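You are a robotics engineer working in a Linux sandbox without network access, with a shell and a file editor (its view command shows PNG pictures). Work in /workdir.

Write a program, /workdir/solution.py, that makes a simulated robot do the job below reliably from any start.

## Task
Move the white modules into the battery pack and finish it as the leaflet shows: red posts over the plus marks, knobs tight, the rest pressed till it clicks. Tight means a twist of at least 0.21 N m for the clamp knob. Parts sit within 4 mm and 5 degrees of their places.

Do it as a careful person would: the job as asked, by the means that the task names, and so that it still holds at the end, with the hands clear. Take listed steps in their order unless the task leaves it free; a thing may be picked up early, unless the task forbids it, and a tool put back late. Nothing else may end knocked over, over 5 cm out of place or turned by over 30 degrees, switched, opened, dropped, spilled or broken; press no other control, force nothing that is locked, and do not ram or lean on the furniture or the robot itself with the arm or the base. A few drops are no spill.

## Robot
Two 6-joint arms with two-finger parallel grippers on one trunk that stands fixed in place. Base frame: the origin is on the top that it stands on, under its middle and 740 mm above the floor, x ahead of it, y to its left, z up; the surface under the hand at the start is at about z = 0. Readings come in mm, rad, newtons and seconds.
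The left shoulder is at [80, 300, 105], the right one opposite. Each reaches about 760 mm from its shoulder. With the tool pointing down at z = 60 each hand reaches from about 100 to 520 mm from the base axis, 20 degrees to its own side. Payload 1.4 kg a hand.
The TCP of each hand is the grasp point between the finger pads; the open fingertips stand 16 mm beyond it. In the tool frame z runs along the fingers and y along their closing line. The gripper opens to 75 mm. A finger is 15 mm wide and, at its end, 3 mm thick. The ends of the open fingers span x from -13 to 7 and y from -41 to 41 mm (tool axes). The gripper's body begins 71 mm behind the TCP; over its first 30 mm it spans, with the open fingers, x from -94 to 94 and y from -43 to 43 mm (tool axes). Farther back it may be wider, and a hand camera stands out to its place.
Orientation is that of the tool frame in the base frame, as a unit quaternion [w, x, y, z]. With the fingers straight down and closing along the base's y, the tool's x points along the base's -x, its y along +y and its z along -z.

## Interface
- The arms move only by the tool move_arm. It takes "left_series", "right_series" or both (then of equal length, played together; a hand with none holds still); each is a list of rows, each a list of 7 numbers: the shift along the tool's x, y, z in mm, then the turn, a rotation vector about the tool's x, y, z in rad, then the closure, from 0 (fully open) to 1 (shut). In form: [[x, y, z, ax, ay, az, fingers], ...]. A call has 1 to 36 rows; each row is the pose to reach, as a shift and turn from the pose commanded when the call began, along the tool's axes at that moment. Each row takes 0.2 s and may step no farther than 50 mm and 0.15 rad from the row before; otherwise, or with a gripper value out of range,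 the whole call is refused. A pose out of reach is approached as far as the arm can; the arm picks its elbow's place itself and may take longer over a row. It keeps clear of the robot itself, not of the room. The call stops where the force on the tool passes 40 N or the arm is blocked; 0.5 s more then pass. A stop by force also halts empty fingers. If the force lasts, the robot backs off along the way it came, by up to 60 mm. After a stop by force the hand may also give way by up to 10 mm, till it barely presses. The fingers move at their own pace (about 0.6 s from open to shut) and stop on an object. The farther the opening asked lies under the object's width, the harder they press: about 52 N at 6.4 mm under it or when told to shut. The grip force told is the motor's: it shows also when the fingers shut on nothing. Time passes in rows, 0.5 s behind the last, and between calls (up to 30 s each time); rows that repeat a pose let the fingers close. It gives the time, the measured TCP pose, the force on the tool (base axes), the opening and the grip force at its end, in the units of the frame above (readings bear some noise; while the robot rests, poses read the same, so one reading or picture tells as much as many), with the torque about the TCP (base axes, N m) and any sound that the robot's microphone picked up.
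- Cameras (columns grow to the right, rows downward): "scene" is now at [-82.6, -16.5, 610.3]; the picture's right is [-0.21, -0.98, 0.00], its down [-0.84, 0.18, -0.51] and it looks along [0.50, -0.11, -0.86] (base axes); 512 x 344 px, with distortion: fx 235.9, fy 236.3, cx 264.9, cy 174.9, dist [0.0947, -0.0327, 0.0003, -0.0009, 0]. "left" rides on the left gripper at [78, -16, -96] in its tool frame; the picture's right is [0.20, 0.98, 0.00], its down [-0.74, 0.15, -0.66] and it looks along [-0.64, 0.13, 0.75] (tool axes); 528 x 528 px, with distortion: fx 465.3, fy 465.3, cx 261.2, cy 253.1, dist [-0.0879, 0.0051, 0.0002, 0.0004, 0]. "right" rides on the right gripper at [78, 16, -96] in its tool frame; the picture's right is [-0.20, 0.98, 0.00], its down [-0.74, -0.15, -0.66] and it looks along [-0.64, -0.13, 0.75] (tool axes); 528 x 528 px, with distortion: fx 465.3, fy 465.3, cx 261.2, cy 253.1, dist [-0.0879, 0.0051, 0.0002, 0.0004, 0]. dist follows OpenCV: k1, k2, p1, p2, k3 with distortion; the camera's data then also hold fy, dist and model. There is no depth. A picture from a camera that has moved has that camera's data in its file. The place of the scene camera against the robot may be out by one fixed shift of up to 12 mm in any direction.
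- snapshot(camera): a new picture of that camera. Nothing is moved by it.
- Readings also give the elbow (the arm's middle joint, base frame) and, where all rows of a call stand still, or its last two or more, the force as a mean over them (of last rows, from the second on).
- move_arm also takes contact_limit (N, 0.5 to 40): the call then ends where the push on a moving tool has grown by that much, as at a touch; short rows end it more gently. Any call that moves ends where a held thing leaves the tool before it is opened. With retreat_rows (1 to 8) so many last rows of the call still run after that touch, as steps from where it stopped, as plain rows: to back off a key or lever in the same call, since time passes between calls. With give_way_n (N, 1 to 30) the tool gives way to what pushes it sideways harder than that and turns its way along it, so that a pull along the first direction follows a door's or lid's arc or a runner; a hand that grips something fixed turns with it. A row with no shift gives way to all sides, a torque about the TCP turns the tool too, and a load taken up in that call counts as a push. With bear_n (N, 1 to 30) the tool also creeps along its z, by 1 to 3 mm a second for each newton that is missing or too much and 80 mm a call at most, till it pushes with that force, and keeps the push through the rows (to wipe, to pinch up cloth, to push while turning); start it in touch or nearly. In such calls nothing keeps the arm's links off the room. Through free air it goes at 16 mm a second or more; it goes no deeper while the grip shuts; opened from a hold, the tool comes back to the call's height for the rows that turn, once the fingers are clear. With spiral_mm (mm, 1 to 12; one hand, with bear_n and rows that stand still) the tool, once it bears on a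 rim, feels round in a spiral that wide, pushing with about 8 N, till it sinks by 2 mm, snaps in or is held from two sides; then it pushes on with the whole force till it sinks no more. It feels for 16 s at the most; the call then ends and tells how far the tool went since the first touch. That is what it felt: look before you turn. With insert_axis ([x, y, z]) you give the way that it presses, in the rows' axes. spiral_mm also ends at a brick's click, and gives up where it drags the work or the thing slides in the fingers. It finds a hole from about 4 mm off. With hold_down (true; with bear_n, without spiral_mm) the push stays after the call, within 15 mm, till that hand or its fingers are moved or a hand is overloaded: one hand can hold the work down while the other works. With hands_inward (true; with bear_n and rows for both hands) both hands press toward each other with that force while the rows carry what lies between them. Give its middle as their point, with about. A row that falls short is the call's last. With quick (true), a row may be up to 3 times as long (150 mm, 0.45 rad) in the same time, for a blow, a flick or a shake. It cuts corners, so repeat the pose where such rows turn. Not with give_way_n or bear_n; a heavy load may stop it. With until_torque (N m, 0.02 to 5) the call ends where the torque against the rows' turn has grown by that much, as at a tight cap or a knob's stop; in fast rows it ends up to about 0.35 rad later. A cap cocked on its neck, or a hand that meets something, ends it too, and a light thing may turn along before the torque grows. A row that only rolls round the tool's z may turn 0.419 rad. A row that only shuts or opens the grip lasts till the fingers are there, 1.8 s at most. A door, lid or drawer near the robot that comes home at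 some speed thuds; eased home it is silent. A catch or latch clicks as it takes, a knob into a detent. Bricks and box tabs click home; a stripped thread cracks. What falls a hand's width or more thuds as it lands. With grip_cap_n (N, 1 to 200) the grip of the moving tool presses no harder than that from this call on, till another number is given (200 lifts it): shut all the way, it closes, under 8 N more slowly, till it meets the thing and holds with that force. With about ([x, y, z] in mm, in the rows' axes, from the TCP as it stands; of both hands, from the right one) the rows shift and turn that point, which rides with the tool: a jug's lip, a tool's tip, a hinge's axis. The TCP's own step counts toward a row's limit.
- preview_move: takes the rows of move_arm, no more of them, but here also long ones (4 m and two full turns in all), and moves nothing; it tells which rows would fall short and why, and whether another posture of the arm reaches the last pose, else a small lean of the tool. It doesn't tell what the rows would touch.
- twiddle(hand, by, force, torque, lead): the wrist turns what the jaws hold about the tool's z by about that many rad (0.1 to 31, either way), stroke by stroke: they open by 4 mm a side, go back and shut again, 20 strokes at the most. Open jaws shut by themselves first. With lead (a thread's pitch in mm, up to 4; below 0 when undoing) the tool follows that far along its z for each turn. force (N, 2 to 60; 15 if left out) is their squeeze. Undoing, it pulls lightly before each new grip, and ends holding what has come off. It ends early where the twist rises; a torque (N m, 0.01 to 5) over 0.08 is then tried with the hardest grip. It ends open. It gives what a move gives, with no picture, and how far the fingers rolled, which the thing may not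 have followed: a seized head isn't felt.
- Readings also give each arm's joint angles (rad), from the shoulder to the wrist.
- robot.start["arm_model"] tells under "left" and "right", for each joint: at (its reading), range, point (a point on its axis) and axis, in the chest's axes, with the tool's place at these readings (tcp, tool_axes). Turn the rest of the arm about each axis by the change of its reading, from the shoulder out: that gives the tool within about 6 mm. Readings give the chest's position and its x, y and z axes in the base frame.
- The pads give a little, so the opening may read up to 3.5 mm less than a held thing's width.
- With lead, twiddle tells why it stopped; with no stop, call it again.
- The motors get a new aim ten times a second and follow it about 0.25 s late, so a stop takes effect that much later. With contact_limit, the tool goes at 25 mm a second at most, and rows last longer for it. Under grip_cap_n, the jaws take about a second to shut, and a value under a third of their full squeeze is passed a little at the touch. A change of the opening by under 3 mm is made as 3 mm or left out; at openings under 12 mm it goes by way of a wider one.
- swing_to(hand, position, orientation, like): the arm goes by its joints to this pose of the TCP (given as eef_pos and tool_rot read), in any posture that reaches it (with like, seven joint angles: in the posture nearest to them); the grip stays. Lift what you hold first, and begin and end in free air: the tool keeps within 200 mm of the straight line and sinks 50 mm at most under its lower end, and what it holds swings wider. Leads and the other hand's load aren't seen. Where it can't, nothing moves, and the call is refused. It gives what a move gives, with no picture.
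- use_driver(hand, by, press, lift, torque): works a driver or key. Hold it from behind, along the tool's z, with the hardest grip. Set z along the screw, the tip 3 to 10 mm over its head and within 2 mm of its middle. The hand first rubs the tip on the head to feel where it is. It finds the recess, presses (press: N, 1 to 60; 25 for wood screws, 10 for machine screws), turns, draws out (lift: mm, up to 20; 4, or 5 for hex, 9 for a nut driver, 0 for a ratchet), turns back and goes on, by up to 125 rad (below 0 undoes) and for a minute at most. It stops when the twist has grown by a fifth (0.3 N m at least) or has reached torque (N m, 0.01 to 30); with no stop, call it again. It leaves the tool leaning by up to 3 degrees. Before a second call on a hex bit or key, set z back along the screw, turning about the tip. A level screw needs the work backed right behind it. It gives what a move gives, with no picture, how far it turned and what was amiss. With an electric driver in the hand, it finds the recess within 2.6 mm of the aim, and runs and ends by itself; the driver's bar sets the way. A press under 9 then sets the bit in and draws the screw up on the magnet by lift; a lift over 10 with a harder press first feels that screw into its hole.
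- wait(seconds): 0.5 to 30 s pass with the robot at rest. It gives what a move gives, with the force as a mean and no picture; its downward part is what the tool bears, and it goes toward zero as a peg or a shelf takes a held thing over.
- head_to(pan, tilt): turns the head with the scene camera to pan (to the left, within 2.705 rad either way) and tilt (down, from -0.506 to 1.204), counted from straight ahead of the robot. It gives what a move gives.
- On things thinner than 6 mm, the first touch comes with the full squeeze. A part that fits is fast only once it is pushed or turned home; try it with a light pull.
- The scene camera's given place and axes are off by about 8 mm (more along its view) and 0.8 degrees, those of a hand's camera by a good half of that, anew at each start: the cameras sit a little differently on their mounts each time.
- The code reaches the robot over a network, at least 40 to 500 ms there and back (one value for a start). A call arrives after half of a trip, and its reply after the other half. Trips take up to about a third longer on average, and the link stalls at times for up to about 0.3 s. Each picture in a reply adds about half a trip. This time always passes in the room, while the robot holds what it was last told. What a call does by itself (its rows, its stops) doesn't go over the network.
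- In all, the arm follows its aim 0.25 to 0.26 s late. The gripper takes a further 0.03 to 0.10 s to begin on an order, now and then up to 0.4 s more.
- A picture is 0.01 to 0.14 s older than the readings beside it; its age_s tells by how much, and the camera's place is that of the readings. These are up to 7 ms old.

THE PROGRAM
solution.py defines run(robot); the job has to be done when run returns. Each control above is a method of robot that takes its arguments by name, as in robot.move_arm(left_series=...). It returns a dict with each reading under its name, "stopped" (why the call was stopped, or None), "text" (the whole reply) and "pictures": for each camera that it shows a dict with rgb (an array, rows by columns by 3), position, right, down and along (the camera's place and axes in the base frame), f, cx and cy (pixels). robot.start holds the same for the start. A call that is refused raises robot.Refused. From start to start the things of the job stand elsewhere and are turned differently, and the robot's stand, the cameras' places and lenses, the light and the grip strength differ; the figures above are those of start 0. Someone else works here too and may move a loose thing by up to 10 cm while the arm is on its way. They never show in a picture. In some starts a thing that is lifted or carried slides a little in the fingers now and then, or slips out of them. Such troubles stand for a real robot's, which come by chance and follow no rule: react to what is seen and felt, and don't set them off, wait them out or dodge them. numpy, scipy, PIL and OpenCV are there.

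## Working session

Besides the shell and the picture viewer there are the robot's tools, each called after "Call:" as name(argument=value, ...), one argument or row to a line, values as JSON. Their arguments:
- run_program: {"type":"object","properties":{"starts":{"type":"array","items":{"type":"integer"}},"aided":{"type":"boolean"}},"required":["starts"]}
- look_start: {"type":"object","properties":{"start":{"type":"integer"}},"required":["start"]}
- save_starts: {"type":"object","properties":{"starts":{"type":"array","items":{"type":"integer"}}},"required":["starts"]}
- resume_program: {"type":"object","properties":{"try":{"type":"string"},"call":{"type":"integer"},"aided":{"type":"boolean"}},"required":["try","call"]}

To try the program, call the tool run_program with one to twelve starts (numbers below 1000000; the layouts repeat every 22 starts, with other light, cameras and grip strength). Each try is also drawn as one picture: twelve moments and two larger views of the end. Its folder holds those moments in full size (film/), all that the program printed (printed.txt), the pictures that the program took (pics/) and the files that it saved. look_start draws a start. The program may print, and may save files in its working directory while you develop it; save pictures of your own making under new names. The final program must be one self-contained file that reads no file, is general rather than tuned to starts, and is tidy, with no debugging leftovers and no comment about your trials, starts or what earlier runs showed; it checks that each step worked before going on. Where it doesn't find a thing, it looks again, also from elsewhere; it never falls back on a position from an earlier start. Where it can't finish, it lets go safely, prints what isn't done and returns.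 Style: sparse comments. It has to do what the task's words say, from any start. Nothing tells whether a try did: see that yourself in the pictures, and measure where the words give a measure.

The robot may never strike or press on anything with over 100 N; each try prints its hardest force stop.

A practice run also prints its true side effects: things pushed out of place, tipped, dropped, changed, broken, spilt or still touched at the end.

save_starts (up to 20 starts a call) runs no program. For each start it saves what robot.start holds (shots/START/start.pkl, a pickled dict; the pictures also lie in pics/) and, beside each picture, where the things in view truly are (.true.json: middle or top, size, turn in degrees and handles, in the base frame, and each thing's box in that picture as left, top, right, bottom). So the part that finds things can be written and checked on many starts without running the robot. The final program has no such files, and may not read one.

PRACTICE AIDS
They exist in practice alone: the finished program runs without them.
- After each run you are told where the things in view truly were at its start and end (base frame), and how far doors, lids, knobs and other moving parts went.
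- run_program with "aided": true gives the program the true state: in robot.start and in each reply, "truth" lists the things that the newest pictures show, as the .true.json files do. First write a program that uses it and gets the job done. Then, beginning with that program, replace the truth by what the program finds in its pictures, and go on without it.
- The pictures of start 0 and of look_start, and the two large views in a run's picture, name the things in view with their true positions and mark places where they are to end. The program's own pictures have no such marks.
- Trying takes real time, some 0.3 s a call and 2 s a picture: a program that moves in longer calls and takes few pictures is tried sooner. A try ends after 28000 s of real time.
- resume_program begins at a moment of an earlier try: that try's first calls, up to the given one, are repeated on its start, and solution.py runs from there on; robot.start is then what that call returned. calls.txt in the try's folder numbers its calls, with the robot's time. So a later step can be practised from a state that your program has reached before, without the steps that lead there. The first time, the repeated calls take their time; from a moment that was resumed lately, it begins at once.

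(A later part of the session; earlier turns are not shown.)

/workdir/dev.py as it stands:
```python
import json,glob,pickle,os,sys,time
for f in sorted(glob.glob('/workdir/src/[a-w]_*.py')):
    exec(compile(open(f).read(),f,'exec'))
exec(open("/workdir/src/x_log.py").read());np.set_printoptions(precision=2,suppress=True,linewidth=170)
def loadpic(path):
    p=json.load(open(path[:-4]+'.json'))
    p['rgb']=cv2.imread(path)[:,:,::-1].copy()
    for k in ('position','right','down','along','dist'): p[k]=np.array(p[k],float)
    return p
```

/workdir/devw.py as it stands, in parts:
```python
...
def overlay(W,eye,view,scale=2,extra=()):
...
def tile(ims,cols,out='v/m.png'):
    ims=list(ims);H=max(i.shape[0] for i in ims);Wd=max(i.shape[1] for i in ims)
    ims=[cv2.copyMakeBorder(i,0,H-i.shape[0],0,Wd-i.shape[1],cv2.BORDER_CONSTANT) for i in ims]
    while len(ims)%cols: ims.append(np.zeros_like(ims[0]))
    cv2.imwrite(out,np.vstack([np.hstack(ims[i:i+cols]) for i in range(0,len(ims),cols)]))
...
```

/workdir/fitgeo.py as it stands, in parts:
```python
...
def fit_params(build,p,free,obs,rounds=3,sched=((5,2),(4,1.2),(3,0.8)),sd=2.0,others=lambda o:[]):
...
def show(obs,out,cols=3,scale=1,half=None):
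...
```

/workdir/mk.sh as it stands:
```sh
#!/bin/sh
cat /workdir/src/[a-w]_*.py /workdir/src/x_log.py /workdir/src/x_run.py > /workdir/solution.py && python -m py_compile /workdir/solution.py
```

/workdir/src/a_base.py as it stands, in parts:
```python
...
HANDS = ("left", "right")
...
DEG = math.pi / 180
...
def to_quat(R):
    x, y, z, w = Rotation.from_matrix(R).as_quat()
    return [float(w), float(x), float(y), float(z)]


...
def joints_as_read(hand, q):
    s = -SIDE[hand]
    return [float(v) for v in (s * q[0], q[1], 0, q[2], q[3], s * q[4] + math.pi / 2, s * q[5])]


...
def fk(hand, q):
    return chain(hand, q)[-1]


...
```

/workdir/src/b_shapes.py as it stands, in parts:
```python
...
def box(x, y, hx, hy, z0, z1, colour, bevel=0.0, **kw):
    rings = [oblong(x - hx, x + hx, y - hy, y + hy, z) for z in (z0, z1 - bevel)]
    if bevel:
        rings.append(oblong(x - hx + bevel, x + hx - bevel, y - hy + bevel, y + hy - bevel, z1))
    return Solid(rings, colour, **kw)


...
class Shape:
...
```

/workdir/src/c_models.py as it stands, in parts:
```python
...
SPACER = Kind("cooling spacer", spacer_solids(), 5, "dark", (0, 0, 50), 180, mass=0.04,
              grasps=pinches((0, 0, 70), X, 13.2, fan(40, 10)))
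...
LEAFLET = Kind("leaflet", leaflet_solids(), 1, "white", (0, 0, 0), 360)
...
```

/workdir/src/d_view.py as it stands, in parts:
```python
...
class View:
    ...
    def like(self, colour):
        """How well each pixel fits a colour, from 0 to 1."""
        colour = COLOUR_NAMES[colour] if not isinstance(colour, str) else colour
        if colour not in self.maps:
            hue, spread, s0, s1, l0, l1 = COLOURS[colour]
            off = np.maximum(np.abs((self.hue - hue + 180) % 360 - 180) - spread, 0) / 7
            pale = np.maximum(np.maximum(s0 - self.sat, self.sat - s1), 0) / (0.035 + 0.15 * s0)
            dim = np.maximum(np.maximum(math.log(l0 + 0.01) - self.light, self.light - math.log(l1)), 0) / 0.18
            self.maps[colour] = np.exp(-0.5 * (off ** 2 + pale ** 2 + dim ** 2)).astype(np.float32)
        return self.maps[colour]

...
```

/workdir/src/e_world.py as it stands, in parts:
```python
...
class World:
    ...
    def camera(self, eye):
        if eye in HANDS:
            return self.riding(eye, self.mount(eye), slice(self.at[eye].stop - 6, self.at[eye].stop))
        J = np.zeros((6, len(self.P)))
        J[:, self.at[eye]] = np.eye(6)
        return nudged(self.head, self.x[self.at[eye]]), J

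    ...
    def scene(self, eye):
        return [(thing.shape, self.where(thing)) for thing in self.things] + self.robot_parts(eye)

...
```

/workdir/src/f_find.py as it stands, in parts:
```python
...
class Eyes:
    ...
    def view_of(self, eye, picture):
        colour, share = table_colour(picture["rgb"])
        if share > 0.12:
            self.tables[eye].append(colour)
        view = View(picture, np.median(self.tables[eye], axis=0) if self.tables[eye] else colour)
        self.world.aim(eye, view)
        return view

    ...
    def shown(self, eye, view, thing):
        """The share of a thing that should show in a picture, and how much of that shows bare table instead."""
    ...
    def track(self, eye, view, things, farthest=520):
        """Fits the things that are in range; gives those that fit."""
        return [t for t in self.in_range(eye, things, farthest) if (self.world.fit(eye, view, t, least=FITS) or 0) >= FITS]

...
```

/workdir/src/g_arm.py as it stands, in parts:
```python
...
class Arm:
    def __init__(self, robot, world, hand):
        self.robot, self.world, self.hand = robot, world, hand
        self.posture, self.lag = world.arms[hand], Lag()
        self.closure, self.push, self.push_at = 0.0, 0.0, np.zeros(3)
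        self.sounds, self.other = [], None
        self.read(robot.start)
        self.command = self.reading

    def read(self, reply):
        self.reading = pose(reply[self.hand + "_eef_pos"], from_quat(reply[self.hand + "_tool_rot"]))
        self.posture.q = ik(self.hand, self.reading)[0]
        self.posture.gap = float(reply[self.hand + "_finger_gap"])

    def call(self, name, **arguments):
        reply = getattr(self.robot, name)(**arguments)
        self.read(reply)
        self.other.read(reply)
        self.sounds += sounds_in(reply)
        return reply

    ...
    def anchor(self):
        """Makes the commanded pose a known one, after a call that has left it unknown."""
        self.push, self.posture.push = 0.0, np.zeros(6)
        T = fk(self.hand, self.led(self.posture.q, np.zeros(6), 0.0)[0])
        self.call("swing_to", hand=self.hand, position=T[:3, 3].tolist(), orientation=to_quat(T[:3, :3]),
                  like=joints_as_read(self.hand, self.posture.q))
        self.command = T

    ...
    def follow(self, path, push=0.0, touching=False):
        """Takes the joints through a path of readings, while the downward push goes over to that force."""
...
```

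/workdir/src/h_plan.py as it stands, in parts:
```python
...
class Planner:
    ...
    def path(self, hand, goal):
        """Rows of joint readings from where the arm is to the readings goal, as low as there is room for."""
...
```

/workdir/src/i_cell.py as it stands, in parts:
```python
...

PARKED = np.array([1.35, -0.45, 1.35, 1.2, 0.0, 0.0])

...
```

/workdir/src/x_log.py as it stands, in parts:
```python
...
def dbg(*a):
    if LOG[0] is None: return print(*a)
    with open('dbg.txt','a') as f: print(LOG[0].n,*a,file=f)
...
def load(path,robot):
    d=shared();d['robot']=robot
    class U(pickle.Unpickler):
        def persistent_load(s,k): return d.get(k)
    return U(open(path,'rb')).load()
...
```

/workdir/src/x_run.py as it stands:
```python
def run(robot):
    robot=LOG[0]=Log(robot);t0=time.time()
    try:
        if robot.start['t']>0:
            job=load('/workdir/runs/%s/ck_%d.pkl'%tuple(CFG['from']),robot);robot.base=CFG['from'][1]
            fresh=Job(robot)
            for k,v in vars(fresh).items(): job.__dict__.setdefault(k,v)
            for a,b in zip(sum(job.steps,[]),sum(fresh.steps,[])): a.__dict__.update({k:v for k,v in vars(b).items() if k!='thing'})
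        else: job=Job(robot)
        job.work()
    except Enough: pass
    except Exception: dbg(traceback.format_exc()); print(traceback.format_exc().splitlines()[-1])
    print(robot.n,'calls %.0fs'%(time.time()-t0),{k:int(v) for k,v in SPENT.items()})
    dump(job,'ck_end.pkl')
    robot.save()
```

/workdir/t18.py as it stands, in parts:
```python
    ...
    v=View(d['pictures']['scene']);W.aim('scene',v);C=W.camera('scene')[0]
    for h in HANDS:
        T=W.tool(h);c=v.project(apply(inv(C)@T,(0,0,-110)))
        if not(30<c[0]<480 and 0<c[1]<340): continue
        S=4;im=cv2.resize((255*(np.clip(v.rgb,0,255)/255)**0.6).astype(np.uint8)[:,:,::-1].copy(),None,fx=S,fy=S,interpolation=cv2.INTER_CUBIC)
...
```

```bash
cd /workdir; cat $(ls -d runs/* | tail -1)/dbg.txt
```

```text
185 --- checkpoint
185 costs [1.8, 0.5]
185 pick module left lean 0 gap 70 [278.  300.9  -0. ]
192 at grasp [0.6 -0.0 -0.0 | 0.0 0.1 -0.1]
193 gap 49.8 50
195 load 0.68 0.4 [-0.3 -0.1 -0.3 | 0.2 -0.1 0.1]
195   with []
195 --- checkpoint
195 put module [-33.   0.  10.] lean 0 [337.7  79.2   9.9]
197 load 0.69 0.3 [0.1 0.1 -0.1 | -0.0 0.1 -0.0]
197   with [chassis, module, module]
199 load 0.66 0.0 [0.1 -0.0 0.0 | 0.0 0.1 -0.0]
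199   with [chassis, module, module]
200 over [0.0 0.4 21.6 | 0.2 -0.0 -0.1]
201 down [-0.4 -1.2 -0.4 | -0.0 -0.1 0.0] []
202 press 8 [-0.6 -0.8 -0.6 | 0.2 0.1 0.0] [] [1.2, -0.3, 10.8]
206 after True [0.2 -0.1 0.3 | -0.1 0.1 0.0]
206 --- checkpoint
206 costs [3.8]
206 pick module left lean 20 gap 70 [518.2 412.2   0.2]
213 at grasp [0.1 -0.2 -0.0 | 0.1 -0.1 -0.1]
214 gap 49.8 50
216 load 0.66 1.3 [0.8 0.0 -0.1 | 0.0 -0.0 0.1]
216   with []
216 --- checkpoint
216 put module False lean 20 [130. 100.   0.]
218 load 0.56 0.1 [0.0 0.1 -0.0 | -0.1 -0.0 -0.0]
218   with []
220 load 0.59 0.0 [0.0 0.0 0.0 | -0.0 0.0 -0.0]
220   with []
220 over [-2.0 -3.5 3.0 | -0.8 0.3 0.1]
221 down [-0.8 0.1 0.6 | -0.1 0.2 0.1] []
225 after True [-2.6 -0.6 0.2 | -0.1 0.1 0.0]
225 --- checkpoint
225 costs [0.4]
227 pick module right lean 0 gap 70 [129.4 102.6   0.2]
229 KEYS {'right hand out of reach, approached as far as the arm can': 'row 6 (row 6: the arm would meet the other arm; short by 10.0 mm and 0.035 rad)'}
229 Traceback (most recent call last):
  File "solution.py", line 2035, in run
    job.work()
    ~~~~~~~~^^
  File "solution.py", line 1976, in work
    self.advance([seat for seat in seats if seat.thing is None])
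    ~~~~~~~~~~~~^^^^^^^^^^^^^^^^^^^^^^^^^^^^^^^^^^^^^^^^^^^^^^^^
  File "solution.py", line 1968, in advance
    self.pick(thing, hand, grasp)
    ~~~~~~~~~^^^^^^^^^^^^^^^^^^^^
  File "solution.py", line 1879, in pick
    self.travel(hand, self.backed_off(hand, thing.T @ grasp.T, depth + 35))
    ~~~~~~~~~~~^^^^^^^^^^^^^^^^^^^^^^^^^^^^^^^^^^^^^^^^^^^^^^^^^^^^^^^^^^^^
  File "solution.py", line 1711, in travel
    self.go(hand, self.take_up(hand).joints_for(T))
    ~~~~~~~^^^^^^^^^^^^^^^^^^^^^^^^^^^^^^^^^^^^^^^^
  File "solution.py", line 1697, in go
    self.arms[hand].follow(self.planner.path(hand, q))
    ~~~~~~~~~~~~~~~~~~~~~~^^^^^^^^^^^^^^^^^^^^^^^^^^^^
  File "solution.py", line 1405, in follow
    self.send(commands + ([] if push else [resting]))
    ~~~~~~~~~^^^^^^^^^^^^^^^^^^^^^^^^^^^^^^^^^^^^^^^^
  File "solution.py", line 1390, in send
    self.anchor()
    ~~~~~~~~~~~^^
  File "solution.py", line 1365, in anchor
    self.call("swing_to", hand=self.hand, position=T[:3, 3].tolist(), orientation=to_quat(T[:3, :3]),
    ~~~~~~~~~^^^^^^^^^^^^^^^^^^^^^^^^^^^^^^^^^^^^^^^^^^^^^^^^^^^^^^^^^^^^^^^^^^^^^^^^^^^^^^^^^^^^^^^^
              like=joints_as_read(self.hand, self.posture.q))
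              ^^^^^^^^^^^^^^^^^^^^^^^^^^^^^^^^^^^^^^^^^^^^^^^
  File "solution.py", line 1351, in call
    reply = getattr(self.robot, name)(**arguments)
  File "solution.py", line 1987, in f
    r=getattr(s.robot,name)(**kw)
           ~~~~~~~~~~~~^^
Refused: it found no way there; nothing moved
```

```bash
cd /workdir; python - <<'E'
p='src/g_arm.py';s=open(p).read()
s=s.replace("""        self.call("swing_to", hand=self.hand, position=T[:3, 3].tolist(), orientation=to_quat(T[:3, :3]),
                  like=joints_as_read(self.hand, self.posture.q))
        self.command = T
""","""        self.command, self.adrift = T, False
        try:
            self.call("swing_to", hand=self.hand, position=T[:3, 3].tolist(), orientation=to_quat(T[:3, :3]),
                      like=joints_as_read(self.hand, self.posture.q))
        except self.robot.Refused:
            self.adrift = True
""").replace("self.sounds, self.other = [], None","self.sounds, self.other, self.adrift = [], None, False")
open(p,'w').write(s)
p='src/i_cell.py';s=open(p).read()
s=s.replace("[1.35, -0.45, 1.35, 1.2, 0.0, 0.0]","[1.35, -0.05, 1.0, 1.3, 0.0, 0.0]")
s=s.replace("""        self.arms[hand].follow(self.planner.path(hand, q))
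""","""        self.arms[hand].follow(self.planner.path(hand, q))
        if self.arms[hand].adrift:
            self.arms[hand].anchor()
""")
open(p,'w').write(s)
p='src/x_run.py';s=open(p).read()
s=s.replace("            for a,b in zip(sum","            for h in HANDS:\n                for k,v in vars(fresh.arms[h]).items(): job.arms[h].__dict__.setdefault(k,v)\n            for a,b in zip(sum")
s=s.replace("dbg(traceback.format_exc());","dbg(''.join(l for l in traceback.format_exc().splitlines(True) if l.startswith('  File') or not l.startswith(' ')));")
open(p,'w').write(s)
E
cat > t22.py <<'E'
exec(open('dev.py').read())
np.set_printoptions(precision=2,suppress=True,linewidth=200,formatter={'float':lambda v:'%5.2f'%v})
for hand,held,goal,q,way,run,cmd,n in pickle.load(open(sys.argv[1]+'/lags.pkl','rb')):
    print(hand[0],'%-6s'%(held[0][:6] if held else ''),'%2d'%n,'err',(q-goal)/DEG,''.join('-0+'[int(w)+1] for w in way),'mm',fk(hand,q)[:3,3]-fk(hand,goal)[:3,3])
E
python t22.py runs/013_start17; ls runs/013_start17; head -3 runs/013_start17/calls.txt;  tail -3 runs/013_start17/calls.txt
```

```text
l        15 err [-0.13 -0.32 -0.05 -0.42 -0.11 -0.02] +-+-++ mm [ 1.85 -0.20  0.90]
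l         6 err [-0.04 -0.13  0.03  0.28 -0.00 -0.00] 0++-0- mm [-1.27 -0.15  0.61]
l        10 err [-0.22  0.01  0.02  0.12  0.05 -0.03] 0++-+- mm [-0.65 -1.01  0.00]
l         6 err [ 0.04 -0.01  0.03  0.11  0.01 -0.10] +0-000 mm [-0.61  0.02  0.05]
l module 24 err [ 0.06  0.21  0.37 -0.25  0.35  0.06] -++-+- mm [-0.81 -0.16 -2.61]
l module  6 err [ 0.02  0.19 -0.03  0.09  0.11  0.01] --+--- mm [-0.35  0.05 -0.88]
l module  6 err [ 0.01  0.13 -0.30  0.35  0.07  0.10] -0+--- mm [-0.23  0.04  0.65]
l        13 err [ 0.01  0.18 -0.32  0.13 -0.00  0.01] ++-+0+ mm [ 0.63 -0.31  0.19]
l        21 err [-0.04 -0.16  0.29 -0.80 -0.20  0.16] ++-+-+ mm [ 2.27  0.25  0.31]
l         6 err [ 0.05 -0.39 -0.10  0.02  0.00  0.00] --+-+- mm [ 0.24  0.38  3.40]
l        11 err [-0.09 -0.08  0.58 -0.14  0.06 -0.14] +++--+ mm [-1.80 -0.89 -2.00]
l         6 err [ 0.05  0.10 -0.23  0.24  0.06 -0.09] ++-+++ mm [-0.17  0.24  0.16]
l module 33 err [ 0.10  0.28 -0.37  0.13  1.04 -0.25] -++-+- mm [-2.40 -0.46 -1.00]
l module  7 err [ 0.00  0.11 -0.05  0.20  0.98 -0.12] +++--+ mm [-2.32  1.12 -1.66]
l        13 err [ 0.35 -0.34  0.05 -0.10 -0.04  0.52] ---++- mm [ 1.26 -0.21  0.72]
l        47 err [-0.27  0.21 -0.55  0.44 -0.25  0.05] +---+- mm [ 0.24 -0.66  0.98]
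calls.txt
ck_185.pkl
ck_195.pkl
ck_206.pkl
ck_216.pkl
ck_225.pkl
ck_end.pkl
dbg.txt
film
film.png
lags.pkl
log.pkl
pics
printed.txt
solution.py
1 2.9 s move_arm
2 5.8 s move_arm
3 10.7 s move_arm
227 683.9 s move_arm
228 692.2 s move_arm
229 694.3 s move_arm
```

```bash
cd /workdir; echo '{"parts":10,"from":["013_start17",225]}' > cfg.json; ./mk.sh
```

```text
(no output)
```

Call:
resume_program(
  try="runs/013_start17",
  call=225,
)

```text
start 17: the program ran to its end; ended at 975 s after 146 calls; force stops 0; side effects: pk spacer1 is still touched; picture: runs/014_start17/film.png
truly, at the start (base frame, mm): pack chassis middle [310.0, 48.0, 42.0], turned -92.0 degrees; pack module middle [274.0, 302.0, 36.0], turned 87.0 degrees; pack module middle [301.0, 390.0, 36.0], turned -80.0 degrees; pack module middle [472.0, 293.0, 36.0], turned -100.0 degrees; pack module middle [514.0, 414.0, 36.0], turned -3.0 degrees; cooling spacer middle [481.0, -185.0, 47.0], turned -89.0 degrees; cooling spacer middle [482.0, -229.0, 47.0], turned -89.0 degrees; cooling spacer middle [482.0, -273.0, 47.0], turned -89.0 degrees; cooling spacer middle [483.0, -317.0, 47.0], turned -89.0 degrees; cooling spacer middle [483.0, -361.0, 47.0], turned -89.0 degrees; clamp frame middle [507.0, 34.0, 18.0], turned -94.0 degrees; clamp knob middle [275.0, -199.0, 15.0], turned -110.0 degrees; clamp knob middle [159.0, -442.0, 15.0], turned 91.0 degrees; busbar link middle [137.0, -49.0, 9.0], turned -60.0 degrees; busbar link middle [92.0, -154.0, 9.0], turned 55.0 degrees; busbar link middle [603.0, -277.0, 9.0], turned -21.0 degrees
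truly, at the end (base frame, mm): pack chassis middle [310.0, 48.0, 42.0], turned -92.0 degrees; pack module middle [335.0, 81.0, 46.0], turned 88.0 degrees; pack module middle [336.0, 147.0, 46.0], turned -92.0 degrees; pack module middle [333.0, 15.0, 46.0], turned -92.0 degrees; pack module middle [330.0, -52.0, 46.0], turned 88.0 degrees; cooling spacer middle [331.0, -18.0, 51.0], turned -92.0 degrees; cooling spacer middle [123.0, 100.0, 70.0], turned -29.0 degrees; cooling spacer middle [335.0, 114.0, 51.0], turned -92.0 degrees; cooling spacer middle [329.0, -84.0, 51.0], turned -91.0 degrees; cooling spacer middle [334.0, 47.0, 51.0], turned -92.0 degrees; clamp frame middle [507.0, 34.0, 18.0], turned -94.0 degrees; clamp knob middle [159.0, -442.0, 15.0], turned 91.0 degrees; busbar link middle [137.0, -49.0, 9.0], turned -60.0 degrees; busbar link middle [92.0, -154.0, 9.0], turned 55.0 degrees; terminal cap middle [402.0, -375.0, 11.0], turned -72.0 degrees; cell monitor middle [144.0, 406.0, 11.0], turned -31.0 degrees
<run_path>.Trouble: the cooling spacer does not show in the hand
371 calls 223s {'move_arm': 181, 'snapshot': 32}
```

```bash
cd /workdir; cat $(ls -d runs/* | tail -1)/dbg.txt
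```

```text
225 --- checkpoint
225 costs [0.4]
227 pick module right lean 0 gap 70 [129.4 102.6   0.2]
234 at grasp [-0.4 0.5 1.5 | -0.0 -0.0 -0.1]
235 gap 49.8 50
237 load 0.62 1.0 [-0.6 0.2 0.1 | -0.1 -0.0 0.1]
237   with []
237 --- checkpoint
237 put module [99.  0. 10.] lean 0 [332.8 -52.5  10.2]
240 load 0.66 0.3 [-0.1 0.1 0.0 | -0.1 -0.0 -0.0]
240   with [chassis, module]
242 load 0.67 0.1 [-0.1 0.0 0.0 | -0.0 -0.1 -0.0]
242   with [chassis, module]
247 over [0.2 -0.0 20.6 | -0.1 0.1 0.1]
248 down [0.2 0.2 -0.4 | 0.0 -0.1 -0.1] []
249 press 8 [0.2 0.8 -0.7 | 0.1 0.0 0.1] [] [2.4, 1.5, 11.6]
253 after True [-0.3 0.1 0.1 | -0.2 -0.1 0.0]
253 --- checkpoint
253 costs [0.5, 0.4, 0.4, 0.5, 0.5]
253 pick cooling spacer right lean 10 gap 33 [ 483.8 -319.5    6. ]
259 at grasp [0.1 -0.4 1.3 | 0.0 0.1 0.1]
260 gap 12.5 13.2
262 load 0.47 1.4 [-0.2 -0.8 0.3 | 0.7 -0.2 0.1]
262   with []
262 --- checkpoint
262 put cooling spacer [132.   0.  10.] lean 10 [331.6 -85.5  10.2]
264 load 0.60 1.2 [0.0 0.1 0.1 | -0.1 0.1 -0.2]
264   with [chassis, module, module]
266 load 0.55 0.1 [-0.1 -0.1 -0.0 | 0.1 -0.0 -0.0]
266   with [chassis, module, module]
267 over [0.5 0.2 60.1 | -0.0 -0.0 -0.0]
268 down [-0.9 0.1 -1.6 | 0.4 0.5 -0.0] []
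269 press 8 [-1.2 -0.1 -1.6 | 0.3 0.5 -0.0] [] [0.9, 1.3, 10.2]
270 press 12 [-0.9 0.3 -1.8 | 0.3 0.5 0.1] [] [-0.2, 1.1, 13.4]
271 press 16 [-0.9 1.1 -2.4 | 0.2 0.4 0.2] [] [1.8, 2.1, 18.0]
272 press 20 [-1.1 1.9 -3.0 | 0.3 0.5 0.3] [] [1.8, 1.8, 22.5]
273 press 24 [-2.1 2.8 -4.3 | 0.5 0.5 0.2] [] [0.6, -0.5, 23.5]
277 after True [0.4 0.4 -0.2 | -0.3 0.0 0.3]
277 --- checkpoint
277 costs [0.6, 0.6, 0.6, 0.6]
277 pick cooling spacer right lean 20 gap 33 [ 487.  -188.1    5.9]
284 at grasp [-0.1 -0.3 -0.3 | 0.1 -0.0 0.0]
285 gap 12.5 13.2
287 load 0.60 1.2 [-0.5 -0.0 0.7 | 0.1 -0.8 -0.0]
287   with []
287 --- checkpoint
287 put cooling spacer [66.  0. 10.] lean 19 [334.  -19.6  10.1]
289 load 0.65 2.0 [-0.0 0.1 0.1 | -0.1 0.0 -0.3]
289   with [chassis, module, module, module, cooling spacer]
291 load 0.64 0.5 [-0.2 -0.1 0.1 | 0.0 -0.2 -0.1]
291   with [chassis, module, module, module, cooling spacer]
294 over [-0.7 -0.5 60.2 | -0.0 0.2 0.1]
295 down [1.8 1.3 -1.1 | 0.2 0.2 0.2] []
296 press 8 [1.7 0.1 -0.9 | -0.0 0.1 0.1] [] [1.8, 2.0, 11.2]
297 press 12 [1.5 -0.0 -1.1 | -0.1 0.2 0.0] [] [0.9, 2.4, 14.0]
298 press 16 [1.1 0.1 -2.3 | -0.2 0.1 0.2] [] [0.6, 1.4, 16.9]
299 press 20 [0.2 1.2 -3.6 | -0.1 0.3 0.2] [] [0.1, 0.8, 21.2]
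300 press 24 [0.0 2.4 -4.3 | -0.1 0.3 0.2] [] [1.8, 1.6, 25.2]
304 after True [0.1 0.4 -0.3 | -0.3 0.3 0.1]
304 --- checkpoint
304 costs [1.2, 1.2, 1.2]
304 pick cooling spacer right lean 30 gap 33 [ 484.2 -364.1    6. ]
311 at grasp [-0.3 -0.2 -0.6 | 0.1 -0.2 -0.1]
312 gap 12.5 13.2
314 load 0.53 2.1 [2.1 0.4 -1.2 | -0.0 1.2 0.3]
314   with []
314 --- checkpoint
314 put cooling spacer [ 0.  0. 10.] lean 31 [336.5  46.4  10. ]
316 load 0.68 3.0 [-0.8 -0.1 0.2 | 0.0 -0.8 -0.1]
316   with [chassis, module, module, module, module, cooling spacer]
318 load 0.70 0.5 [0.0 -0.1 -0.2 | 0.1 -0.0 -0.1]
318   with [chassis, module, module, module, module, cooling spacer]
321 over [-0.2 -0.8 60.9 | -0.0 -0.1 -0.0]
322 down [0.6 2.0 -0.9 | -0.0 0.7 -0.0] []
323 press 8 [0.9 2.1 -0.9 | -0.0 0.5 0.0] [] [1.5, 2.1, 10.1]
324 press 12 [1.3 2.3 -1.0 | 0.1 0.4 0.0] [] [0.8, 3.1, 14.4]
325 press 16 [1.2 2.5 -1.6 | -0.1 0.2 0.1] [] [1.1, 3.1, 18.8]
326 press 20 [-0.9 2.8 -3.6 | -0.0 0.4 0.2] [] [1.4, 1.8, 21.9]
327 press 24 [-1.3 3.0 -3.9 | -0.2 0.4 0.1] [] [1.9, 2.8, 26.4]
331 after True [-0.2 0.3 -0.3 | -0.1 0.0 0.0]
331 --- checkpoint
331 costs [2.8, 2.8]
331 pick cooling spacer right lean 40 gap 33 [ 483.7 -275.7    5.8]
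338 at grasp [0.4 -1.0 0.8 | 0.1 0.1 0.1]
339 gap 12.5 13.2
341 load 0.49 5.0 [3.2 0.1 -1.9 | 0.4 1.9 0.4]
341   with []
341 --- checkpoint
341 put cooling spacer [-66.   0.  10.] lean 42 [338.9 112.3   9.9]
343 load 0.64 4.3 [-0.8 -0.1 0.8 | -0.0 -1.0 -0.2]
343   with [module, module, module, cooling spacer]
345 load 0.63 2.0 [0.4 0.0 0.2 | -0.1 0.3 -0.0]
345   with [module, module, module, cooling spacer]
349 over [-0.4 -0.0 59.5 | -0.0 0.1 0.1]
350 down [1.5 3.3 2.7 | -0.1 -0.5 0.1] []
351 press 8 [1.6 3.8 -1.2 | 0.1 -0.5 0.3] [] [1.0, 2.0, 7.5]
352 press 12 [2.2 4.1 -1.8 | 0.2 -0.5 0.2] [] [2.8, 3.4, 14.8]
353 press 16 [2.0 3.5 -2.3 | -0.1 -0.7 0.3] [] [2.5, 3.1, 17.9]
354 press 20 [-0.9 3.5 -4.4 | 0.0 -0.2 0.3] [] [1.3, 2.3, 20.8]
355 press 24 [-0.8 4.0 -4.8 | -0.1 -0.1 0.3] [] [0.5, 1.7, 25.3]
359 after True [0.1 0.6 -0.3 | -0.3 0.1 0.2]
359 --- checkpoint
359 costs [3.5]
359 pick cooling spacer right lean 10 gap 33 [ 483.4 -231.8    5.8]
366 at grasp [0.4 1.1 0.6 | 0.0 0.1 -0.3]
367 gap 12.5 13.2
369 load 0.55 4.2 [0.3 -1.6 0.6 | 1.3 -0.1 0.1]
369   with []
369 --- checkpoint
369 put cooling spacer False lean 10 [130. 100.   0.]
371 Traceback (most recent call last):
  File "solution.py", line 2042, in run
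  File "solution.py", line 1981, in work
  File "solution.py", line 1965, in advance
  File "solution.py", line 1920, in put
  File "solution.py", line 1874, in see_load
<run_path>.Trouble: the cooling spacer does not show in the hand
```

```bash
cd /workdir; cat > show.py <<'E'
exec(open('devw.py').read())
class Dummy: pass
def run_dir(n): return glob.glob('runs/%03d_*'%int(n))[0]
def pics_of(d): return sorted(glob.glob(d+'/pics/*.png'),key=lambda p:int(os.path.basename(p).split('_')[0]))
if __name__=='__main__' and len(sys.argv)>1 and sys.argv[0]=='show.py':
    d=run_dir(sys.argv[1]);job=load(d+'/ck_%s.pkl'%(sys.argv[2] if len(sys.argv)>2 else 'end'),Dummy())
    P=pics_of(d);ims=[]
    for k in sys.argv[3:] or [-1]:
        p=P[int(k)];eye=p[:-4].split('_')[-1];print(p)
        v=job.eyes.view_of(eye,loadpic(p))
        raw=np.clip(v.rgb,0,255).astype(np.uint8)[:,:,::-1]
        raw=cv2.resize((255*(raw/255)**0.7).astype(np.uint8),None,fx=1.5,fy=1.5)
        ims+=[raw[::-1,::-1] if eye in HANDS else raw,overlay(job.world,eye,v,1.5)]
    tile(ims,2)
E
python show.py 14; ls runs/014*/pics | tail -4
```

```text
runs/014_start17/pics/423_right.png
421_right.json
421_right.png
423_right.json
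423_right.png
```

View /workdir/v/m.png

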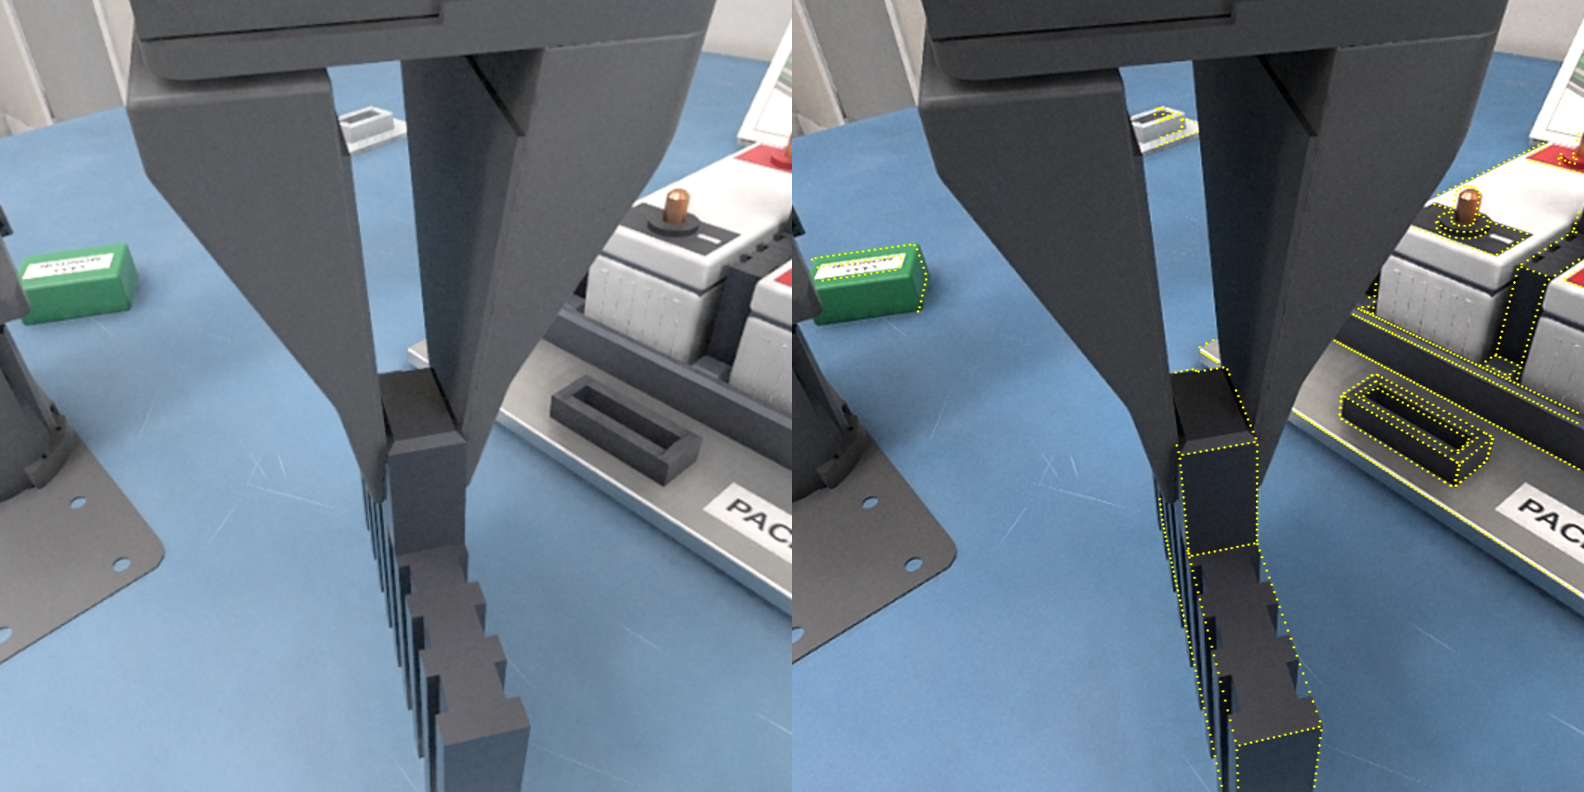

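```bash
cd /workdir; cat > t23.py <<'E'
exec(open('show.py').read())
d=run_dir(14);job=load(d+'/ck_end.pkl',Dummy());P=pics_of(d)
v=job.eyes.view_of('right',loadpic(P[-1]))
for name,(x,y) in dict(tabface=(425,500),tabtop=(410,400),bodytop=(470,680),end=(490,770),finger=(250,200),side=(405,690),wall=(650,385)).items():
    u,w=int(528-x/1.5),int(528-y/1.5);print(name,v.rgb[w-2:w+3,u-2:u+3].mean((0,1)),v.hue[w,u],v.sat[w,u],np.exp(v.light[w,u]))
ims=[]
for p in P:
    if p.endswith('right.png') and int(os.path.basename(p)[:3])>285:
        im=cv2.imread(p)[::-1,::-1];im=(255*(im/255)**0.6).astype(np.uint8);im=cv2.resize(im,None,fx=0.6,fy=0.6)
        cv2.putText(im,os.path.basename(p)[:3],(5,20),0,0.6,(0,255,255),1);ims.append(im)
tile(ims[:20],5)
E
python t23.py
```

```text
tabface [33.4  37.82 45.52] 123.961685 0.18900739 0.3543373240102635
tabtop [33.65 32.59 33.46] -44.260647 0.033053808 0.3219253332308023
bodytop [68.99 68.63 73.45] 79.41023 0.07319919 0.595992097760191
end [43.1  55.85 70.45] 139.91684 0.2990423 0.49823581582248794
finger [57.23 59.66 63.58] 140.4687 0.06821837 0.5178549549367167
side [ 82.93 109.1  134.91] 143.23174 0.3176636 0.926889400671024
wall [31.96 32.96 36.3 ] 108.215385 0.081337 0.33307051894688366
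```

View /workdir/v/m.png

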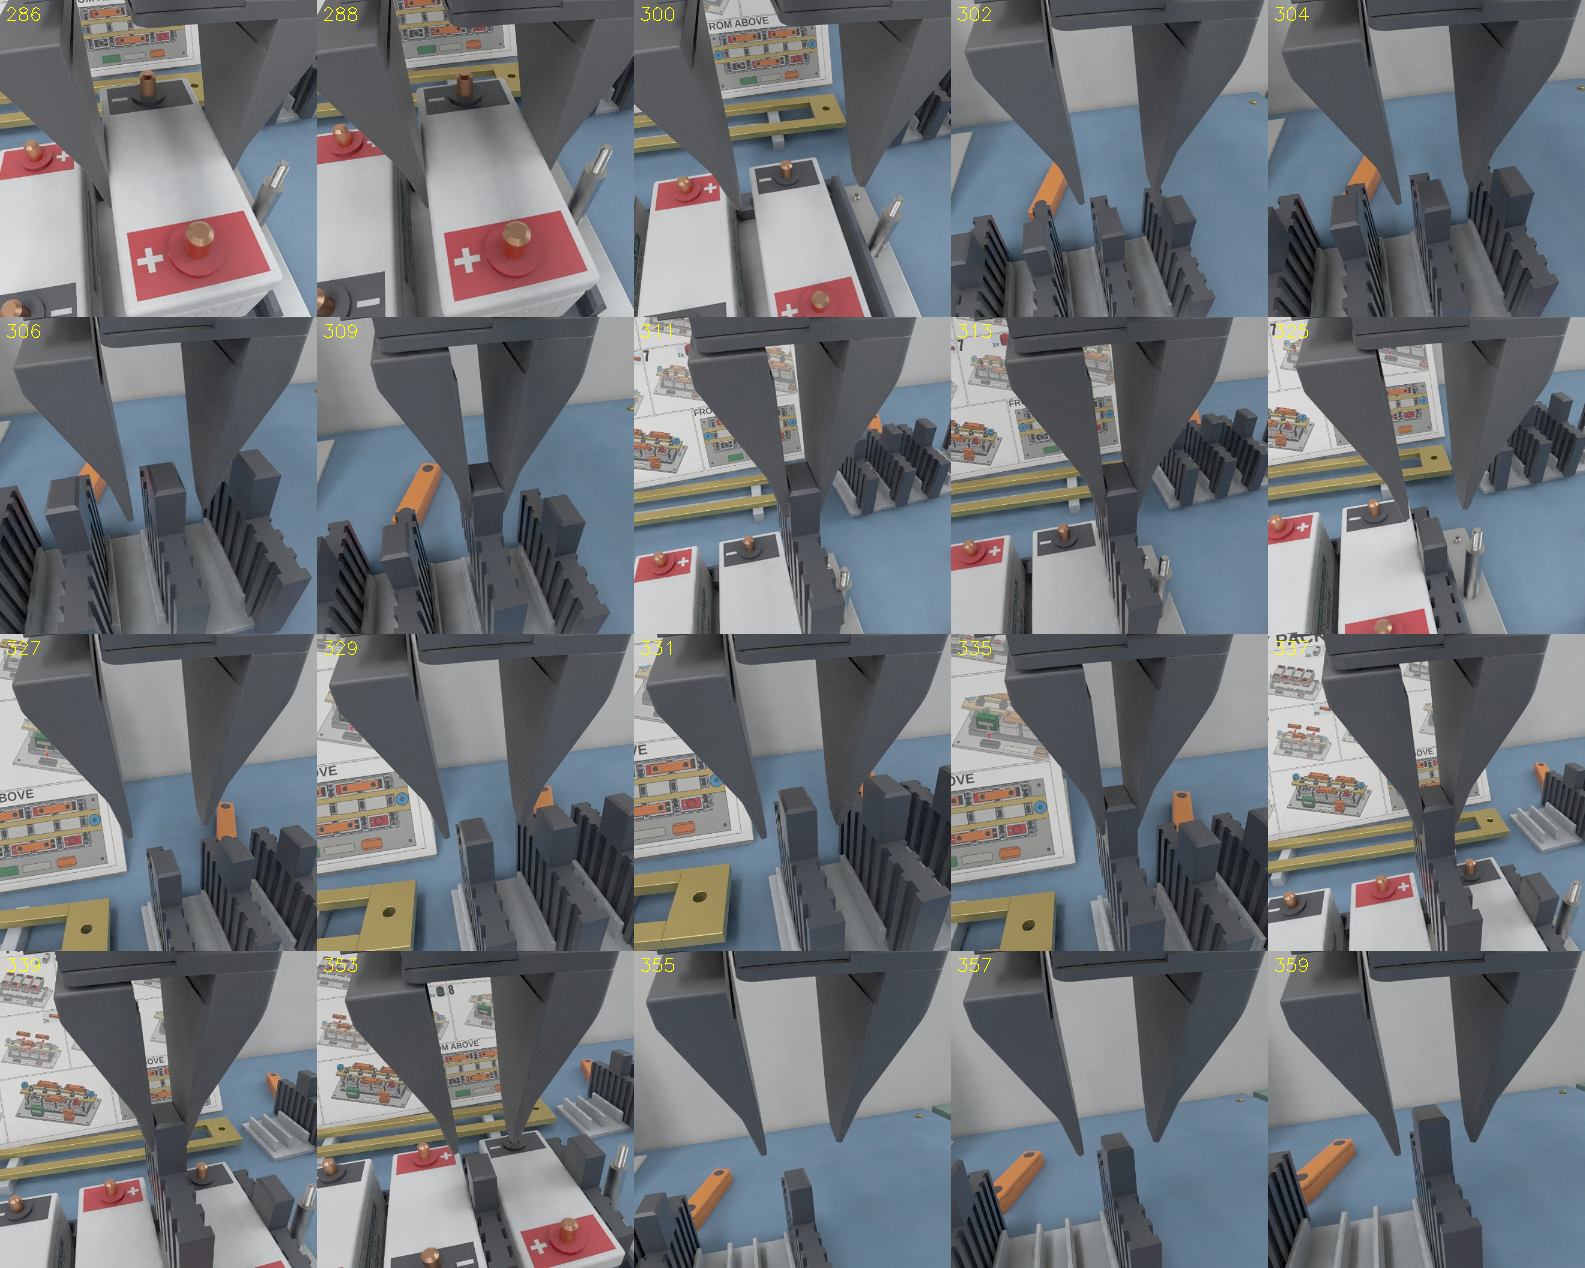

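```bash
cd /workdir; sed -n 36,200p fitgeo.py; python - <<'E'
import cv2,numpy as np
ims=[]
for n,(x,y) in (('306',(200,220)),('331',(180,200)),('359',(140,220))):
    im=cv2.imread(f'runs/014_start17/pics/{n}_right.png')[::-1,::-1][y:y+308,x:x+300]
    ims.append(cv2.resize((255*np.clip(im/150,0,1)**0.7).astype(np.uint8),None,fx=1.8,fy=1.8,interpolation=cv2.INTER_CUBIC))
cv2.imwrite('v/m.png',np.hstack(ims))
E
```

```text
    for reach,sig in sched:
        sh=build(p)
        dC=[]
        for k in free:
            q=dict(p);q[k]+=0.01;dC.append((build(q).corners-sh.corners)/0.01)
        dC=np.array(dC)
        Es=[]
        for o in obs:
            E=Edges(o['view'],o['cam'],[(sh,o['T'])]+o.get('others',[]),0,step=3,most=1500).search(o['view'],reach)
            a,b=sh.edges[E.edge,0],sh.edges[E.edge,1]
            E.dP=dC[:,a]*(1-E.t)[None,:,None]+dC[:,b]*E.t[None,:,None]; Es.append(E)
        tot=np.zeros(len(free))
        for it in range(rounds):
            H=np.eye(len(free))/sd**2*10;g=-tot/sd**2*10;keep=[]
            for o,E in zip(obs,Es):
                M=inv(o['cam'])@o['T']
                Q,r,w=E.errors(o['view'],M,sig);J=E.jacobian(o['view'],Q)
                Jp=np.einsum('ni,pni->np',J[:,:3]@M[:3,:3],E.dP)
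                w=w/sig**2;pr=o.get('prior',(10,0.08))
                A=J.T@(J*w[:,None])+np.diag([1/pr[0]**2]*3+[1/pr[1]**2]*3)*10;B=J.T@(Jp*w[:,None]);Ai=np.linalg.inv(A);bc=J.T@(w*r)
                if 'anchor' in o:
                    D=inv(o['cam'])@o['anchor'];bc=bc-np.concatenate([D[:3,3]/pr[0]**2,rotvec(D[:3,:3])/pr[1]**2])*10
                H+=Jp.T@(Jp*w[:,None])-B.T@Ai@B;g+=Jp.T@(w*r)-B.T@Ai@bc;keep.append((Ai,B,bc))
                o['E'],o['w'],o['r']=E,w*sig**2,r
            dp=np.linalg.solve(H,g);tot+=dp
            for o,E,(Ai,B,bc) in zip(obs,Es,keep):
                o['cam']=o['cam']@inv(twist(Ai@(bc-B@dp)));E.points=E.points+np.einsum('p,pni->ni',dp,E.dP)
        for k,d in zip(free,tot): p[k]+=d
    s=np.sqrt(np.diag(np.linalg.inv(H)))
    print(' '.join(f'{k}={p[k]:.2f}({e:.2f})' for k,e in zip(free,s)))
    print('inlier',np.mean([o['w'].mean() for o in obs]),'rms',np.mean([np.sqrt((o['w']*o['r']**2).sum()/o['w'].sum()) for o in obs]))
    return p
def show(obs,out,cols=3,scale=1,half=None):
    ims=[]
    for o in obs:
        v=o['view'];uv=v.project(apply(inv(o['cam'])@o['T'],o['E'].points))
        if half:
            s=int(260/half);im=draw(v,[(uv,o['w'])],s);c=((uv.min(0)+uv.max(0))/2*s).astype(int)
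            im=cv2.copyMakeBorder(im,260,260,260,260,cv2.BORDER_CONSTANT)[c[1]:c[1]+520,c[0]:c[0]+520]
        else: im=draw(v,[(uv,o['w'])],scale)
        ims.append(im[::-1,::-1])
    while len(ims)%cols: ims.append(np.zeros_like(ims[0]))
    cv2.imwrite(out,np.vstack([np.hstack(ims[i:i+cols]) for i in range(0,len(ims),cols)]))
CAM0 = {"left": pose((78.3,-16.2,-95.4), np.array([[0.203,-0.738,-0.643],[0.979,0.152,0.134],[0,-0.657,0.754]])),
       "right": pose((78.2,16.3,-98.0), np.array([[-0.203,-0.738,-0.643],[0.979,-0.152,-0.134],[0,-0.657,0.754]]))}
for h in HANDS:
    u,_,vt=np.linalg.svd(CAM0[h][:3,:3]);CAM0[h][:3,:3]=u@vt
def reading(r,h): return pose(r[h+'_eef_pos'],from_quat(r[h+'_tool_rot']))
```

View /workdir/v/m.png

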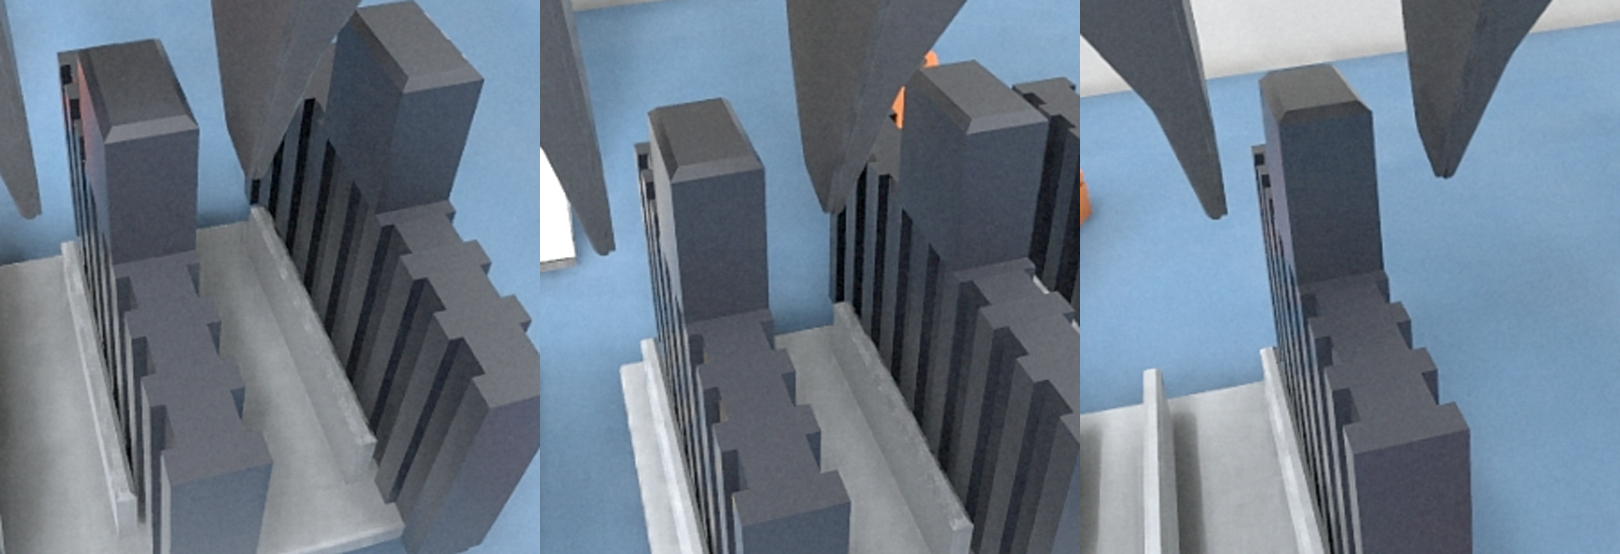

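```bash
cd /workdir; export OMP_NUM_THREADS=1 OPENBLAS_NUM_THREADS=1; python - <<'E'
p='src/d_view.py';s=open(p).read()
s=s.replace("""            off = np.maximum(np.abs((self.hue""","""            s1 = s1 + 0.5 * np.clip(0.7 - np.exp(self.light), 0, 0.25) * (colour == "dark")
            off = np.maximum(np.abs((self.hue""")
open(p,'w').write(s)
E
cat > t24.py <<'E'
exec(open('show.py').read())
d=run_dir(14)
def build(p):
    return Shape([box(0,0,p['c'],p['L']-p['r'],0,p['h'],'dark')]+[box(0,k*(p['L']-p['r'])/4,p['w'],p['r'],0,p['h'],'dark') for k in range(-4,5)]+[box(0,0,p['tw'],p['tl'],p['h'],p['top'],'dark',p['b'])])
p=dict(c=4.7,L=47.4,r=3.3,h=54.6,w=6.8,tw=6.35,tl=11,top=82,b=1.5)
obs=[]
for ck,ns in ((253,(302,304,306)),(277,(327,329,331)),(304,(355,357,359)),(331,(380,382,384,383,385,387)),(359,(414,416,418,413,415,417))):
    job=load(d+'/ck_%d.pkl'%ck,Dummy());W=job.world
    for n in ns:
        f=d+'/pics/%03d_right.png'%n
        if not os.path.exists(f): continue
        v=job.eyes.view_of('right',loadpic(f));W.arms['right'].gap=33
        got=job.eyes.track('right',v,[t for t in W.things if t.kind is not LEAFLET])
        sc=W.scene('right');C=W.camera('right')[0]
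        for t in got:
            if t.kind is SPACER and t.loose and job.eyes.shown('right',v,t)[0]>0.3:
                obs.append(dict(view=v,cam=C,anchor=C,prior=(2,0.02),T=t.T,others=[s for s in sc if s[1] is not t.T]))
print(len(obs))
fit_params(build,p,list(p),obs,sched=((4,1.5),(3,1),(3,0.7)))
show(obs[::max(1,len(obs)//6)][:6],'v/m.png')
E
python t24.py
```

```text
31
c=4.55(0.01) L=47.27(0.04) r=2.46(0.01) h=55.51(0.14) w=6.71(0.01) tw=6.70(0.01) tl=10.98(0.01) top=82.48(0.12) b=1.53(0.01)
inlier 0.6813817002915837 rms 0.3037095013725702
```

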